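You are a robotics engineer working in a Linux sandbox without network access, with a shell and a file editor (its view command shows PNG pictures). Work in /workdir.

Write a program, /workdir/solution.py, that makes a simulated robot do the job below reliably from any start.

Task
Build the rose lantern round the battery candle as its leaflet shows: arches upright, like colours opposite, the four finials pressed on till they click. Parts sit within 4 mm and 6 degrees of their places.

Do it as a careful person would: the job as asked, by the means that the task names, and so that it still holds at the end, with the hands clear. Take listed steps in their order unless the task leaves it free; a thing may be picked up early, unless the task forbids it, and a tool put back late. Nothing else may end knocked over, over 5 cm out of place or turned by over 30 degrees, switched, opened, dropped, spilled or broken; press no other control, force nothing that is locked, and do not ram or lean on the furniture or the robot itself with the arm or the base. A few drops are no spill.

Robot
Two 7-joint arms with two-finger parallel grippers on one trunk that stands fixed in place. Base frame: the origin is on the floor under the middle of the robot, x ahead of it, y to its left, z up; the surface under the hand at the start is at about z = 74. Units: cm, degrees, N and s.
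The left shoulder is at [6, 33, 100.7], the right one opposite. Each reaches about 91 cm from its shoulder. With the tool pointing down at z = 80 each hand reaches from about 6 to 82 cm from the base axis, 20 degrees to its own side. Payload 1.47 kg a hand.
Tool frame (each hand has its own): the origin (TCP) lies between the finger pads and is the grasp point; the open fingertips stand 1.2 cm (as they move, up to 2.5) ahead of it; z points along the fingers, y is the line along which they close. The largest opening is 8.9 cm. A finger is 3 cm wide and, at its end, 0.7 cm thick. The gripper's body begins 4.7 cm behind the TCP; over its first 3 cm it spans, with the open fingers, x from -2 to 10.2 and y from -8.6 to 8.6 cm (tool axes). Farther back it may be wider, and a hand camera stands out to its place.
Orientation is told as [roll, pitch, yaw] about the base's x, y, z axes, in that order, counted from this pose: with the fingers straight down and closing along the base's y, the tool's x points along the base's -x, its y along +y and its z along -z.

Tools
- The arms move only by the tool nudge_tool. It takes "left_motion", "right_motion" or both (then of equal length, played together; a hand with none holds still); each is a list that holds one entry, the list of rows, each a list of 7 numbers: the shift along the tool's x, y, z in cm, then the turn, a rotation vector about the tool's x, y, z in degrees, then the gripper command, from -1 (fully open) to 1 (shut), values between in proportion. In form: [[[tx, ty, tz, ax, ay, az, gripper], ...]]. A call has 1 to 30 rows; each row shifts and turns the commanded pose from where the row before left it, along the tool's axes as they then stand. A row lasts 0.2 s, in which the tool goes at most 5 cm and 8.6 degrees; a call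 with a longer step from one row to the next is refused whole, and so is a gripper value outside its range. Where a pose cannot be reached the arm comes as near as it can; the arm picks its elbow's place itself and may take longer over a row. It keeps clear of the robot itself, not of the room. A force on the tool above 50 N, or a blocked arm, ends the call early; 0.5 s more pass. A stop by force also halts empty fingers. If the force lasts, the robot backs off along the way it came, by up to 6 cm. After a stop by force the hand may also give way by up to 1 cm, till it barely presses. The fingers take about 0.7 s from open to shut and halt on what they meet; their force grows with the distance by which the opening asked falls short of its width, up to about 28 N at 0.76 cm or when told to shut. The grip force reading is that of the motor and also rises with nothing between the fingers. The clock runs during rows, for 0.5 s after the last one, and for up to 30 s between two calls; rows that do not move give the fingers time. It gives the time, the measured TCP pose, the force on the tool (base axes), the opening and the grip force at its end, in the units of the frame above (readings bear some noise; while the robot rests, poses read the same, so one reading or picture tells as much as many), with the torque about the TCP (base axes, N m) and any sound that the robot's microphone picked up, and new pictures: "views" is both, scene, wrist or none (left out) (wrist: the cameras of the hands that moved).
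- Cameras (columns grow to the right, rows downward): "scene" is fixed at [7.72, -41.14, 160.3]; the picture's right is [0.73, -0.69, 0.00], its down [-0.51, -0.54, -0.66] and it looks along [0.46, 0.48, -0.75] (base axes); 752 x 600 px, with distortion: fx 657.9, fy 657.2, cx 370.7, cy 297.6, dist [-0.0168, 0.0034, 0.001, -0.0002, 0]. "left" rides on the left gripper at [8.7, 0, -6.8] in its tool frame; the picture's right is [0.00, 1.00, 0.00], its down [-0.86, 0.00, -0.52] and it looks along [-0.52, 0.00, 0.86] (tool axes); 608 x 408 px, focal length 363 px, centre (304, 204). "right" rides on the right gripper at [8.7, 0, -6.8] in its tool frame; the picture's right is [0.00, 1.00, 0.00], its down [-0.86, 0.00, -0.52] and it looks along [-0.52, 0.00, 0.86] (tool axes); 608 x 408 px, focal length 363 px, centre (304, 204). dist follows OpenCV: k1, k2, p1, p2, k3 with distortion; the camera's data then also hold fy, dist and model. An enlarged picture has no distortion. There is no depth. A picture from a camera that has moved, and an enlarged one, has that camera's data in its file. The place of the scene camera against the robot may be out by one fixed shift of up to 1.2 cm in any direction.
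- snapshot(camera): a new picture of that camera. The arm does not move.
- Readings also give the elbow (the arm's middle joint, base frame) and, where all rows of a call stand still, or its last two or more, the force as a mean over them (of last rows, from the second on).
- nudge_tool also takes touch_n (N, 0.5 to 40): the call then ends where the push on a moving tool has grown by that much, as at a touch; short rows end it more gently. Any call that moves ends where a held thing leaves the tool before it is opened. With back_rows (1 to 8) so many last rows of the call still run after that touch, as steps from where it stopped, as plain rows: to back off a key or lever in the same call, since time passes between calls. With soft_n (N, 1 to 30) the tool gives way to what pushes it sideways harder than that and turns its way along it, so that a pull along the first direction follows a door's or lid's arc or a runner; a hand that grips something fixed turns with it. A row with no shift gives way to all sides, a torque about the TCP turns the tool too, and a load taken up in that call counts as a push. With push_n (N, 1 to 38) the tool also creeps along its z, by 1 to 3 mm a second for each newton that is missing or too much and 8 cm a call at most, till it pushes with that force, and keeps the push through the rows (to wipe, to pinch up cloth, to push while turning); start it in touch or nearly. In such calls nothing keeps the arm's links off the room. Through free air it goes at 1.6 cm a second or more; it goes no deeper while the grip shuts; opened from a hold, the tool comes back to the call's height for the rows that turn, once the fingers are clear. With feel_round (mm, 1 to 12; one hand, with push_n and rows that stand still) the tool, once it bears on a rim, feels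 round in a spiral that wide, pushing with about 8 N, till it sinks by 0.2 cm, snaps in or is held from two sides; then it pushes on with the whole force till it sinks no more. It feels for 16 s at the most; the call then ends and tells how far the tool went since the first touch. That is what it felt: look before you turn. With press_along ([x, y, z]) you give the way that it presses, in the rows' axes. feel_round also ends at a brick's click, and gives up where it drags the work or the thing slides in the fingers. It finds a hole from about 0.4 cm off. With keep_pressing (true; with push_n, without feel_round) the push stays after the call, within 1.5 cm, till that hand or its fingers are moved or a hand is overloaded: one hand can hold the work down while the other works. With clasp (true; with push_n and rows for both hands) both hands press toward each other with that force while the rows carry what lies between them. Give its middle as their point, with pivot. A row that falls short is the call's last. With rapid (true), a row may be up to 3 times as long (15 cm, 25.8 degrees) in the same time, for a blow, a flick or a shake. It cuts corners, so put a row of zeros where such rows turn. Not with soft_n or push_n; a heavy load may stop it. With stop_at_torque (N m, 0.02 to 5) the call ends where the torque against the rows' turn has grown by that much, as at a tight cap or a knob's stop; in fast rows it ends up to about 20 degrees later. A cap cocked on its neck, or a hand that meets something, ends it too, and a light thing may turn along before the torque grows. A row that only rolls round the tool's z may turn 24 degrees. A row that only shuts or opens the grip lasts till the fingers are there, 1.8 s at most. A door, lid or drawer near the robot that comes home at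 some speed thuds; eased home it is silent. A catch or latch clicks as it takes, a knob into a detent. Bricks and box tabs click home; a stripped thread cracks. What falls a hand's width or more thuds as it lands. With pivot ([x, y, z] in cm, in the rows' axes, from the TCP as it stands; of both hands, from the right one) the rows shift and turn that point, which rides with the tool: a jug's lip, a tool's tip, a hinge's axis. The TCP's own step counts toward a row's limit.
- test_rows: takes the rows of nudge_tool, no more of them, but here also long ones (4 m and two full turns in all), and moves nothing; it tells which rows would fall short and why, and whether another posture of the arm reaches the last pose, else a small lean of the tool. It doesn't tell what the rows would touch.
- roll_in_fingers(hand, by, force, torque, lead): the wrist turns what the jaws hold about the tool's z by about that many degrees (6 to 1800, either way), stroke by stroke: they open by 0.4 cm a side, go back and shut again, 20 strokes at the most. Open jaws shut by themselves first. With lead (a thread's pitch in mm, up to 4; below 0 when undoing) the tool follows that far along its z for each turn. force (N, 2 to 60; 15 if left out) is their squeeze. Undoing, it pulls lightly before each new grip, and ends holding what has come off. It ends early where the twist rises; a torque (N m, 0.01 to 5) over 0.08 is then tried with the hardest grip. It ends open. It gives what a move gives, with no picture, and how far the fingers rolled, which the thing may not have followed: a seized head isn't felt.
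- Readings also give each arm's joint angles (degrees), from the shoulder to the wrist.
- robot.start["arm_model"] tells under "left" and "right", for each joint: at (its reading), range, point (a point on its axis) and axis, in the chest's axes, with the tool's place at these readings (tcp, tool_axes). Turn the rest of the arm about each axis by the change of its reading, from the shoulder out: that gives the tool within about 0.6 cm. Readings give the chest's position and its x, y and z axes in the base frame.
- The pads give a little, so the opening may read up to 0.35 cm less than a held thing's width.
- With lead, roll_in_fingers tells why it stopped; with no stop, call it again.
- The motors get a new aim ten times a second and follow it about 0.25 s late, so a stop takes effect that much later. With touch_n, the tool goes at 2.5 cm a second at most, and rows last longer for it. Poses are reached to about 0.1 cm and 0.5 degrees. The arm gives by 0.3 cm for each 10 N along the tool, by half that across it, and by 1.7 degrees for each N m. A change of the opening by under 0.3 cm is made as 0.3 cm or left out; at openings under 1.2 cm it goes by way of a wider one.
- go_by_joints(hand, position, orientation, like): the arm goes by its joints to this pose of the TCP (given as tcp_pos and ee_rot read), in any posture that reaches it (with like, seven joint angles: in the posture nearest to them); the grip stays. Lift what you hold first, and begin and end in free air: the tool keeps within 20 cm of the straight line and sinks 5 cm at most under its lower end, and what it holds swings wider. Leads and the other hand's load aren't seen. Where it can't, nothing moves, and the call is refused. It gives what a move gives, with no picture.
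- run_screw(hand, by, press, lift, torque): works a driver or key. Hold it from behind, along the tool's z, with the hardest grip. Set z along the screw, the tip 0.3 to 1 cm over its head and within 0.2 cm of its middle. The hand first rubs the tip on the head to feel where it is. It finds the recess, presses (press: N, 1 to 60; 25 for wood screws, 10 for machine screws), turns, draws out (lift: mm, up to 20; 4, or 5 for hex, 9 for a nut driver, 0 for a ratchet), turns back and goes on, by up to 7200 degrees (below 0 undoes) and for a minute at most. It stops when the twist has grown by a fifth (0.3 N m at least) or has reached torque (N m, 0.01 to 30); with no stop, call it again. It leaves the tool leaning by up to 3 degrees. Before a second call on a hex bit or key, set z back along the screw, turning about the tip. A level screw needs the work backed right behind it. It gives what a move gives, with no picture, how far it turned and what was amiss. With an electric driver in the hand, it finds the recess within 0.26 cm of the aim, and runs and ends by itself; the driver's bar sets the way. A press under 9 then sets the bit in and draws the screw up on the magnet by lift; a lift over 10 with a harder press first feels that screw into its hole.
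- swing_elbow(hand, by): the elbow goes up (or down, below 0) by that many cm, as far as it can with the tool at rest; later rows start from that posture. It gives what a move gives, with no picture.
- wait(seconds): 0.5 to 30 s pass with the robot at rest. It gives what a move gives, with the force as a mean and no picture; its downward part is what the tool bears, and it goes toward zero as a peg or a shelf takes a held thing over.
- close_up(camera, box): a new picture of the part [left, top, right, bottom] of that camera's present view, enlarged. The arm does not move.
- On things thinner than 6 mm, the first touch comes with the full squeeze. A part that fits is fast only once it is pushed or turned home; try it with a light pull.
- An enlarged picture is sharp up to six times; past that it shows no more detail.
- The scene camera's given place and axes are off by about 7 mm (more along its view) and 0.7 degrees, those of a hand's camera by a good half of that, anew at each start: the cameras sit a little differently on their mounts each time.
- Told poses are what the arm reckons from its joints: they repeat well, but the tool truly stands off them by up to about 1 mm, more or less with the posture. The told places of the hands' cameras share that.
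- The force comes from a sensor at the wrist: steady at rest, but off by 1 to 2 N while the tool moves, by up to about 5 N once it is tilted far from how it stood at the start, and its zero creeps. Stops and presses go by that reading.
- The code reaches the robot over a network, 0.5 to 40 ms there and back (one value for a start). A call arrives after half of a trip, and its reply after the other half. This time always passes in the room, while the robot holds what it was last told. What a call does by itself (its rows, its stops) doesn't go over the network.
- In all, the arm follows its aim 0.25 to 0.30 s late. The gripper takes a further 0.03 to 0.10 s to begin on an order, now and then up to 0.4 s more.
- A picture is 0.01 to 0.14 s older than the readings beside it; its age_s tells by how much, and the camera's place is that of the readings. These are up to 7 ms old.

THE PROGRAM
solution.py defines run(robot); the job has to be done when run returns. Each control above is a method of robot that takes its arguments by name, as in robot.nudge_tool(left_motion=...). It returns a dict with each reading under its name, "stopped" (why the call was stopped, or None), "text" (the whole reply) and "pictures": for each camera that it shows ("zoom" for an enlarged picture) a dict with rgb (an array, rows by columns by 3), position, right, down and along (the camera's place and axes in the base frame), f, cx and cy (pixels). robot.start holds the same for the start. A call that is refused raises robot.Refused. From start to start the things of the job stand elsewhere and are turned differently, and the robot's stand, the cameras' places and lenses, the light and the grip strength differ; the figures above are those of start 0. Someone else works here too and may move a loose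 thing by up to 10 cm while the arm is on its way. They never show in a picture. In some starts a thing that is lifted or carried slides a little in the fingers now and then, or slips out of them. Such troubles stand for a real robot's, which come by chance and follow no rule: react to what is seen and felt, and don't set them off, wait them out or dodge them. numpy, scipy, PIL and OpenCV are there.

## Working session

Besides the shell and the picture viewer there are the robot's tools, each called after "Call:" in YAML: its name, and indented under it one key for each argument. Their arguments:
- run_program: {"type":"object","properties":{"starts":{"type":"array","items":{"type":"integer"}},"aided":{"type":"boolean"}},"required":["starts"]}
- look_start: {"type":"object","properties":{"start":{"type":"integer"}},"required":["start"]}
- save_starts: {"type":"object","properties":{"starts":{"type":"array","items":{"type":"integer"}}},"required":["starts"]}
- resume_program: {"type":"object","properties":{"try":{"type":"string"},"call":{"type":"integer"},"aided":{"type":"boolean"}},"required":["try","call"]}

Start 0 reads:
time_s: 0.0
left_tcp_pos: [45.05, 66.76, 103.04]
left_ee_rot: [0.0, -0.1, 0.0]
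left_ft_force: [0.0, 0.0, 0.0]
left_moment: [0.0, 0.0, 0.0]
left_gripper_width: 8.89
left_finger_force: 0.0
left_joint angles: [-29.8, 7.4, -11.9, 97.7, 1.6, 74.9, 138.0]
left_elbow: [13.22, 38.4, 129.1]
right_tcp_pos: [55.59, -33.07, 100.75]
right_ee_rot: [0.0, 0.0, 0.0]
right_ft_force: [0.0, 0.0, 0.0]
right_moment: [0.0, 0.0, 0.0]
right_gripper_width: 8.89
right_finger_force: 0.0
right_joint angles: [105.5, -35.9, -86.4, 103.7, -36.3, 81.0, -153.4]
right_elbow: [15.59, -47.91, 124.6]
chest position: [-0.01, 0.01, 100.71]
chest axes: [[1.0, 0.0004, 0.0], [-0.0004, 1.0, 0.0], [0.0, 0.0, 1.0]]
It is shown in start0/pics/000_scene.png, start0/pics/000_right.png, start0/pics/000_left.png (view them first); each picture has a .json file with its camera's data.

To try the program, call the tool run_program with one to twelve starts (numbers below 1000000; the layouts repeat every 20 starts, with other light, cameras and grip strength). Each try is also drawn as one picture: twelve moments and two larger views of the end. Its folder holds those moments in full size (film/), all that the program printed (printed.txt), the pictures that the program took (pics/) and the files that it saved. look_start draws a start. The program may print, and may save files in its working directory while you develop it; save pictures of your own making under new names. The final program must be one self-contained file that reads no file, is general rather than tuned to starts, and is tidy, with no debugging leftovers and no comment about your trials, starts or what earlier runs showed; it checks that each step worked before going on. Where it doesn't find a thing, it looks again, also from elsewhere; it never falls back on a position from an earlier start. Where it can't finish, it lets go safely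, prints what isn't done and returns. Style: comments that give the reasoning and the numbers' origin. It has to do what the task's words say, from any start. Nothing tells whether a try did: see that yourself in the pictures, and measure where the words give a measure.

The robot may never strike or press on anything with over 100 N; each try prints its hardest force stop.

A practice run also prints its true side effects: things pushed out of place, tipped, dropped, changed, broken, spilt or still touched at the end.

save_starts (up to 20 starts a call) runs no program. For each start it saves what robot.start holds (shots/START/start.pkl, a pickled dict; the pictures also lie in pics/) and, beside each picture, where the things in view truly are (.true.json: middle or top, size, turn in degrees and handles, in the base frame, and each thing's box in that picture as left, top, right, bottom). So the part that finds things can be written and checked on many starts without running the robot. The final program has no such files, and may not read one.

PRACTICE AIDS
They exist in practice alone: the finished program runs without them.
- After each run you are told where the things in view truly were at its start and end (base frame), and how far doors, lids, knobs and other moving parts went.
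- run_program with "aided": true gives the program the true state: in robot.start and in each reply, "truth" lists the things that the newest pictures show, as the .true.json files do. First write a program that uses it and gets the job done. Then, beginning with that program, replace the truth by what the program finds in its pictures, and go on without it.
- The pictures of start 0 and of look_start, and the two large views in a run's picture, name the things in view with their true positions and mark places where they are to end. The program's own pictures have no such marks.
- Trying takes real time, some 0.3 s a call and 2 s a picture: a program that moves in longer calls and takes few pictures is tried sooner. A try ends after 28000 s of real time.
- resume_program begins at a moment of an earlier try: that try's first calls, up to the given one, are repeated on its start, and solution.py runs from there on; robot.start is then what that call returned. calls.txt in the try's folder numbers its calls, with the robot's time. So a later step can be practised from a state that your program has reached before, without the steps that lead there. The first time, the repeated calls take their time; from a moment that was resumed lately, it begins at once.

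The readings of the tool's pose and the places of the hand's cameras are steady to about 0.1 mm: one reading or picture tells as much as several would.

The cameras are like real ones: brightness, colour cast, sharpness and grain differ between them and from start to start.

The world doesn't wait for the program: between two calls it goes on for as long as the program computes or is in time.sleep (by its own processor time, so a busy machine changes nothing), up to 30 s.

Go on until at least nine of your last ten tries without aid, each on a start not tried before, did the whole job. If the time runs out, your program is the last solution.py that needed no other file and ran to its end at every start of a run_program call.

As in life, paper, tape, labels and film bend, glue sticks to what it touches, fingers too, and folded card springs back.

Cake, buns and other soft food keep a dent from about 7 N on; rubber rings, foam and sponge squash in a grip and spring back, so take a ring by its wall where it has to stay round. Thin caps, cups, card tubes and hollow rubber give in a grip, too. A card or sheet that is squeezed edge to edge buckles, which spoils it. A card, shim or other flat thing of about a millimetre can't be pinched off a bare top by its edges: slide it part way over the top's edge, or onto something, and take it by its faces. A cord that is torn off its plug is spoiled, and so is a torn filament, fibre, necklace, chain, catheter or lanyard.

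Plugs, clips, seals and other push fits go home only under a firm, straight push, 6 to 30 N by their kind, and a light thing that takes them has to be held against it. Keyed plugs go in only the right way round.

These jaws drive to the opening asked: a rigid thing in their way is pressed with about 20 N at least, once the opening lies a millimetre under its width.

```bash
cd /workdir; ls -laR . | head -50; cat start0/pics/*.json; nproc; free -g; python3 -V
```

```text
.:
total 16
drwxr-xr-x  4 agent agent 4096 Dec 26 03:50 .
drwxr-xr-x 22 root  root  4096 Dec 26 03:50 ..
drwxr-xr-x  2 agent agent 4096 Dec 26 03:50 pics
drwxr-xr-x  3 agent agent 4096 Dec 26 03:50 start0

./pics:
total 8
drwxr-xr-x 2 agent agent 4096 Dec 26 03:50 .
drwxr-xr-x 4 agent agent 4096 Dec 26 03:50 ..

./start0:
total 12
drwxr-xr-x 3 agent agent 4096 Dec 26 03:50 .
drwxr-xr-x 4 agent agent 4096 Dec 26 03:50 ..
drwxr-xr-x 2 agent agent 4096 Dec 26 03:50 pics

./start0/pics:
total 1236
drwxr-xr-x 2 agent agent   4096 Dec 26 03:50 .
drwxr-xr-x 3 agent agent   4096 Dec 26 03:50 ..
-rw-r--r-- 1 agent agent    192 Jan  1  1970 000_left.json
-rw-r--r-- 1 agent agent 225437 Jan  1  1970 000_left.png
-rw-r--r-- 1 agent agent    196 Jan  1  1970 000_right.json
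-rw-r--r-- 1 agent agent 350908 Jan  1  1970 000_right.png
-rw-r--r-- 1 agent agent    270 Jan  1  1970 000_scene.json
-rw-r--r-- 1 agent agent 663232 Jan  1  1970 000_scene.png
{"position": [36.41, 66.69, 109.79], "right": [-0.001, 1.0, 0.0008], "down": [0.8548, 0.0004, 0.5191], "along": [0.5191, 0.0012, -0.8548], "f": 362.6, "cx": 304.0, "cy": 204.0, "age_s": 0.029}{"position": [46.86, -33.12, 107.47], "right": [0.0003, 1.0, -0.0004], "down": [0.8552, -0.0001, 0.5183], "along": [0.5183, -0.0005, -0.8552], "f": 362.6, "cx": 304.0, "cy": 204.0, "age_s": 0.037}{"position": [7.72, -41.14, 160.3], "right": [0.7276, -0.686, 0.0], "down": [-0.5131, -0.5442, -0.6637], "along": [0.4553, 0.4829, -0.748], "f": 657.9, "cx": 370.7, "cy": 297.6, "fy": 657.2, "dist": [-0.0168, 0.0034, 0.001, -0.0002, 0], "model": "radial", "age_s": 0.03}2
               total        used        free      shared  buff/cache   available
Mem:               3           0           3           0           0           3
Swap:              0           0           0
Python 3.13.15
```

View /workdir/start0/pics/000_scene.png

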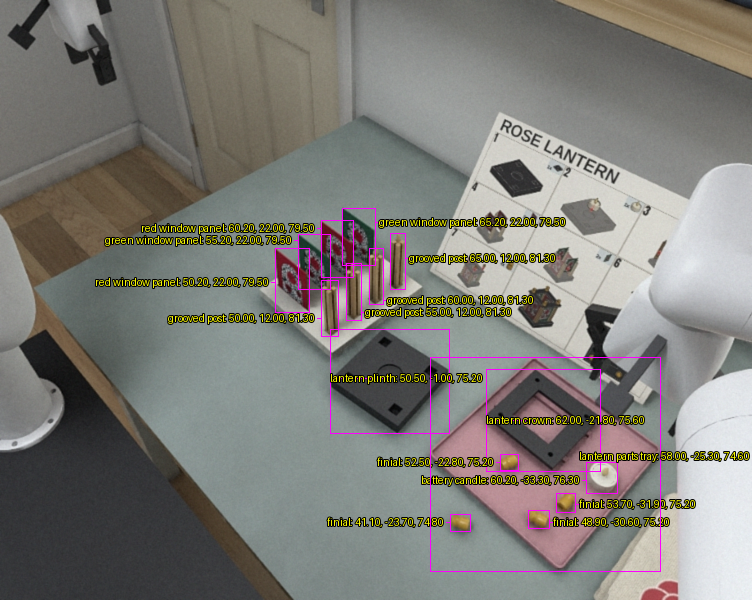

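View /workdir/start0/pics/000_right.png

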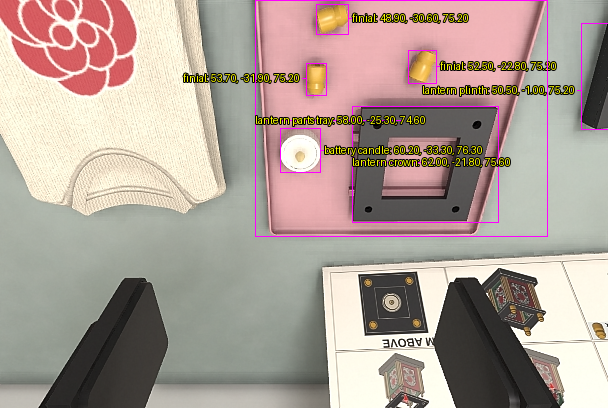

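View /workdir/start0/pics/000_left.png

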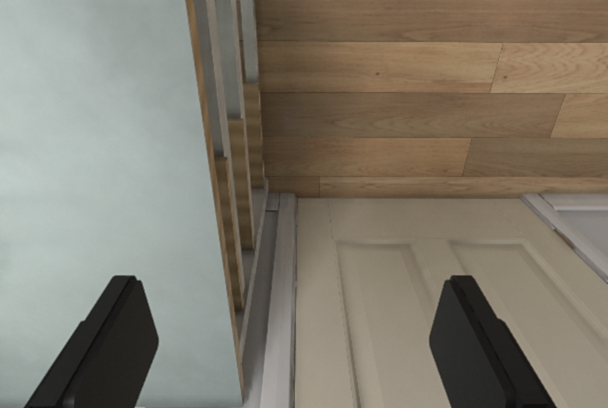

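Call:
save_starts:
  starts: [0,1,2,3,4,5,6,7,8,9,10,11,12,13,14,15,16,17,18,19]

```text
shots/0: start.pkl, pics/000_scene.true.json, pics/000_right.true.json, pics/000_left.true.json
shots/1: start.pkl, pics/000_scene.true.json, pics/000_right.true.json, pics/000_left.true.json
shots/2: start.pkl, pics/000_scene.true.json, pics/000_right.true.json, pics/000_left.true.json
shots/3: start.pkl, pics/000_scene.true.json, pics/000_right.true.json, pics/000_left.true.json
shots/4: start.pkl, pics/000_scene.true.json, pics/000_right.true.json, pics/000_left.true.json
shots/5: start.pkl, pics/000_scene.true.json, pics/000_right.true.json, pics/000_left.true.json
shots/6: start.pkl, pics/000_scene.true.json, pics/000_right.true.json, pics/000_left.true.json
shots/7: start.pkl, pics/000_scene.true.json, pics/000_right.true.json, pics/000_left.true.json
shots/8: start.pkl, pics/000_scene.true.json, pics/000_right.true.json, pics/000_left.true.json
shots/9: start.pkl, pics/000_scene.true.json, pics/000_right.true.json, pics/000_left.true.json
shots/10: start.pkl, pics/000_scene.true.json, pics/000_right.true.json, pics/000_left.true.json
shots/11: start.pkl, pics/000_scene.true.json, pics/000_right.true.json, pics/000_left.true.json
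shots/12: start.pkl, pics/000_scene.true.json, pics/000_right.true.json, pics/000_left.true.json
shots/13: start.pkl, pics/000_scene.true.json, pics/000_right.true.json, pics/000_left.true.json
shots/14: start.pkl, pics/000_scene.true.json, pics/000_right.true.json, pics/000_left.true.json
shots/15: start.pkl, pics/000_scene.true.json, pics/000_right.true.json, pics/000_left.true.json
shots/16: start.pkl, pics/000_scene.true.json, pics/000_right.true.json, pics/000_left.true.json
shots/17: start.pkl, pics/000_scene.true.json, pics/000_right.true.json, pics/000_left.true.json
shots/18: start.pkl, pics/000_scene.true.json, pics/000_right.true.json, pics/000_left.true.json
shots/19: start.pkl, pics/000_scene.true.json, pics/000_right.true.json, pics/000_left.true.json
```

```bash
cd /workdir; ls shots/0 shots/0/pics; cat shots/0/pics/000_scene.true.json; echo; python3 -c "
import pickle,pprint
d=pickle.load(open('shots/0/start.pkl','rb'))
for k,v in d.items():
    if k=='pictures':
        for c,p in v.items(): print(c,{a:(b if a!='rgb' else b.shape) for a,b in p.items()})
    else: print(k,':',v)
"
```

```text
shots/0:
pics
start.pkl

shots/0/pics:
000_left.json
000_left.png
000_left.true.json
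000_right.json
000_right.png
000_right.true.json
000_scene.json
000_scene.png
000_scene.true.json
{"time_s": 0.0, "things": [{"name": "lantern plinth", "centre": [50.5, -1.0, 75.2], "size": [13.0, 13.0, 2.4], "yaw": -173.0, "tilt": 0, "foot_top_z": [74.0, 76.4], "box": [330, 329, 449, 433]}, {"name": "grooved post", "centre": [50.0, 12.0, 81.3], "size": [1.6, 1.6, 13.4], "yaw": -90.0, "tilt": 0, "foot_top_z": [74.6, 88.0], "box": [321, 280, 338, 336]}, {"name": "red window panel", "centre": [50.2, 22.0, 79.5], "size": [8.0, 0.2, 9.9], "yaw": -90.0, "tilt": 2, "foot_top_z": [74.6, 84.5], "box": [275, 248, 309, 312]}, {"name": "grooved post", "centre": [55.0, 12.0, 81.3], "size": [1.6, 1.6, 13.4], "yaw": -90.0, "tilt": 0, "foot_top_z": [74.6, 88.0], "box": [346, 263, 361, 320]}, {"name": "green window panel", "centre": [55.2, 22.0, 79.5], "size": [8.0, 0.2, 9.9], "yaw": -90.0, "tilt": 2, "foot_top_z": [74.6, 84.5], "box": [298, 234, 330, 289]}, {"name": "grooved post", "centre": [60.0, 12.0, 81.3], "size": [1.6, 1.6, 13.4], "yaw": -90.0, "tilt": 0, "foot_top_z": [74.6, 88.0], "box": [369, 248, 383, 304]}, {"name": "red window panel", "centre": [60.2, 22.0, 79.5], "size": [8.0, 0.2, 9.9], "yaw": -90.0, "tilt": 2, "foot_top_z": [74.6, 84.5], "box": [321, 220, 353, 277]}, {"name": "grooved post", "centre": [65.0, 12.0, 81.3], "size": [1.6, 1.6, 13.4], "yaw": -90.0, "tilt": 0, "foot_top_z": [74.6, 88.0], "box": [390, 233, 405, 289]}, {"name": "green window panel", "centre": [65.2, 22.0, 79.5], "size": [8.0, 0.2, 9.9], "yaw": -90.0, "tilt": 2, "foot_top_z": [74.6, 84.5], "box": [342, 208, 375, 265]}, {"name": "lantern crown", "centre": [62.0, -21.8, 75.6], "size": [12.0, 12.0, 0.8], "yaw": -90.0, "tilt": 0, "foot_top_z": [75.2, 76.0], "box": [486, 369, 600, 471]}, {"name": "battery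 candle", "centre": [60.2, -33.3, 76.3], "size": [3.8, 3.8, 3.8], "yaw": -43.0, "tilt": 0, "foot_top_z": [74.4, 78.2], "box": [586, 462, 617, 493]}, {"name": "finial", "centre": [41.1, -23.7, 74.8], "size": [1.7, 1.7, 2.5], "yaw": 119.0, "tilt": 90, "foot_top_z": [74.0, 75.7], "box": [450, 514, 470, 531]}, {"name": "finial", "centre": [52.5, -22.8, 75.2], "size": [1.7, 1.7, 2.5], "yaw": 160.0, "tilt": 90, "foot_top_z": [74.4, 76.1], "box": [500, 454, 518, 470]}, {"name": "finial", "centre": [53.7, -31.9, 75.2], "size": [1.7, 1.7, 2.5], "yaw": 35.0, "tilt": 90, "foot_top_z": [74.4, 76.1], "box": [556, 493, 575, 512]}, {"name": "finial", "centre": [48.9, -30.6, 75.2], "size": [1.7, 1.7, 2.5], "yaw": 65.0, "tilt": 90, "foot_top_z": [74.4, 76.1], "box": [528, 510, 549, 528]}, {"name": "lantern parts tray", "centre": [58.0, -25.3, 74.6], "size": [23.0, 25.0, 1.2], "yaw": -90.0, "tilt": 0, "foot_top_z": [74.0, 75.2], "box": [430, 357, 660, 571]}]}
stopped : None
text : time_s: 0.0
left_tcp_pos: [45.05, 66.76, 103.04]
left_ee_rot: [0.0, -0.1, 0.0]
left_ft_force: [0.0, 0.0, 0.0]
left_moment: [0.0, 0.0, 0.0]
left_gripper_width: 8.89
left_finger_force: 0.0
left_joint angles: [-29.8, 7.4, -11.9, 97.7, 1.6, 74.9, 138.0]
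left_elbow: [13.22, 38.4, 129.1]
right_tcp_pos: [55.59, -33.07, 100.75]
right_ee_rot: [0.0, 0.0, 0.0]
right_ft_force: [0.0, 0.0, 0.0]
right_moment: [0.0, 0.0, 0.0]
right_gripper_width: 8.89
right_finger_force: 0.0
right_joint angles: [105.5, -35.9, -86.4, 103.7, -36.3, 81.0, -153.4]
right_elbow: [15.59, -47.91, 124.6]
chest position: [-0.01, 0.01, 100.71]
chest axes: [[1.0, 0.0004, 0.0], [-0.0004, 1.0, 0.0], [0.0, 0.0, 1.0]]
time_s : 0.0
left_tcp_pos : [45.05, 66.76, 103.04]
left_ee_rot : [0.0, -0.1, 0.0]
left_ft_force : [0.0, 0.0, 0.0]
left_moment : [0.0, 0.0, 0.0]
left_gripper_width : 8.89
left_finger_force : 0.0
left_joint angles : [-29.8, 7.4, -11.9, 97.7, 1.6, 74.9, 138.0]
left_elbow : [13.22, 38.4, 129.1]
right_tcp_pos : [55.59, -33.07, 100.75]
right_ee_rot : [0.0, 0.0, 0.0]
right_ft_force : [0.0, 0.0, 0.0]
right_moment : [0.0, 0.0, 0.0]
right_gripper_width : 8.89
right_finger_force : 0.0
right_joint angles : [105.5, -35.9, -86.4, 103.7, -36.3, 81.0, -153.4]
right_elbow : [15.59, -47.91, 124.6]
chest position : [-0.01, 0.01, 100.71]
chest axes : [[1.0, 0.0004, 0.0], [-0.0004, 1.0, 0.0], [0.0, 0.0, 1.0]]
scene {'position': array([  7.72, -41.14, 160.3 ]), 'right': array([ 0.7276, -0.686 ,  0.    ]), 'down': array([-0.5131, -0.5442, -0.6637]), 'along': array([ 0.4553,  0.4829, -0.748 ]), 'f': 657.9, 'cx': 370.7, 'cy': 297.6, 'fy': 657.2, 'dist': array([-0.0168,  0.0034,  0.001 , -0.0002,  0.    ]), 'model': 'radial', 'age_s': 0.03, 'rgb': (600, 752, 3)}
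right {'position': array([ 46.86, -33.12, 107.47]), 'right': array([ 3.e-04,  1.e+00, -4.e-04]), 'down': array([ 8.552e-01, -1.000e-04,  5.183e-01]), 'along': array([ 5.183e-01, -5.000e-04, -8.552e-01]), 'f': 362.6, 'cx': 304.0, 'cy': 204.0, 'age_s': 0.037, 'rgb': (408, 608, 3)}
left {'position': array([ 36.41,  66.69, 109.79]), 'right': array([-1.e-03,  1.e+00,  8.e-04]), 'down': array([8.548e-01, 4.000e-04, 5.191e-01]), 'along': array([ 0.5191,  0.0012, -0.8548]), 'f': 362.6, 'cx': 304.0, 'cy': 204.0, 'age_s': 0.029, 'rgb': (408, 608, 3)}
arm_model : {'left': {'at': [-29.75, 7.42, -11.89, 97.75, 1.59, 74.92, 138.04], 'range': [[-175.0, 175.0], [-116.0, 118.0], [-175.0, 175.0], [-3.0, 181.0], [-175.0, 175.0], [-95.0, 178.0], [-175.0, 175.0]], 'point': [[6.0, 33.0, 0.0], [6.0, 33.0, 0.0], [9.28, 34.88, 29.05], [13.17, 38.34, 28.39], [39.41, 61.65, 27.01], [39.41, 61.65, 27.01], [45.07, 66.73, 17.32]], 'axis': [[0.0, 0.0, -1.0], [-0.4963, 0.8682, 0.0], [-0.1121, -0.0641, -0.9916], [-0.663, 0.7481, 0.0266], [-0.7183, -0.6458, 0.2589], [-0.6686, 0.7436, -0.0002], [-0.0011, -0.0008, 1.0]], 'slides': [False, False, False, False, False, False, False], 'tcp': [45.08, 66.75, 2.34], 'tool_axes': [[-1.0, -0.0001, -0.0011], [-0.0001, 1.0, 0.0008], [0.0011, 0.0008, -1.0]]}, 'right': {'at': [105.49, -35.88, -86.4, 103.72, -36.32, 81.0, -153.44], 'range': [[-175.0, 175.0], [-116.0, 118.0], [-175.0, 175.0], [-3.0, 181.0], [-175.0, 175.0], [-95.0, 178.0], [-175.0, 175.0]], 'point': [[6.0, -33.0, 0.0], [6.0, -33.0, 0.0], [10.59, -49.55, 23.74], [15.57, -47.89, 23.93], [48.76, -36.47, 24.74], [48.76, -36.47, 24.74], [55.57, -33.09, 15.04]], 'axis': [[0.0, 0.0, 1.0], [-0.9637, -0.2671, 0.0], [0.1566, -0.5648, 0.8102], [-0.2765, 0.7625, 0.585], [0.884, 0.4406, -0.1565], [-0.4461, 0.895, -0.0001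], [0.0001, -0.0001, -1.0]], 'slides': [False, False, False, False, False, False, False], 'tcp': [55.57, -33.09, 0.06], 'tool_axes': [[-1.0, 0.0011, -0.0001], [0.0011, 1.0, -0.0001], [0.0001, -0.0001, -1.0]]}}
```

```bash
cd /workdir; mkdir -p tmp; python3 -c "
from PIL import Image
for k in range(0,20,6):
    W=Image.new('RGB',(752*3,600*2))
    for i in range(k,min(k+6,20)):
        W.paste(Image.open(f'shots/{i}/pics/000_scene.png'),(752*((i-k)%3),600*((i-k)//3)))
    W.save(f'tmp/sheet{k}.png')
"; pip list 2>/dev/null
```

```text
(no output)
```

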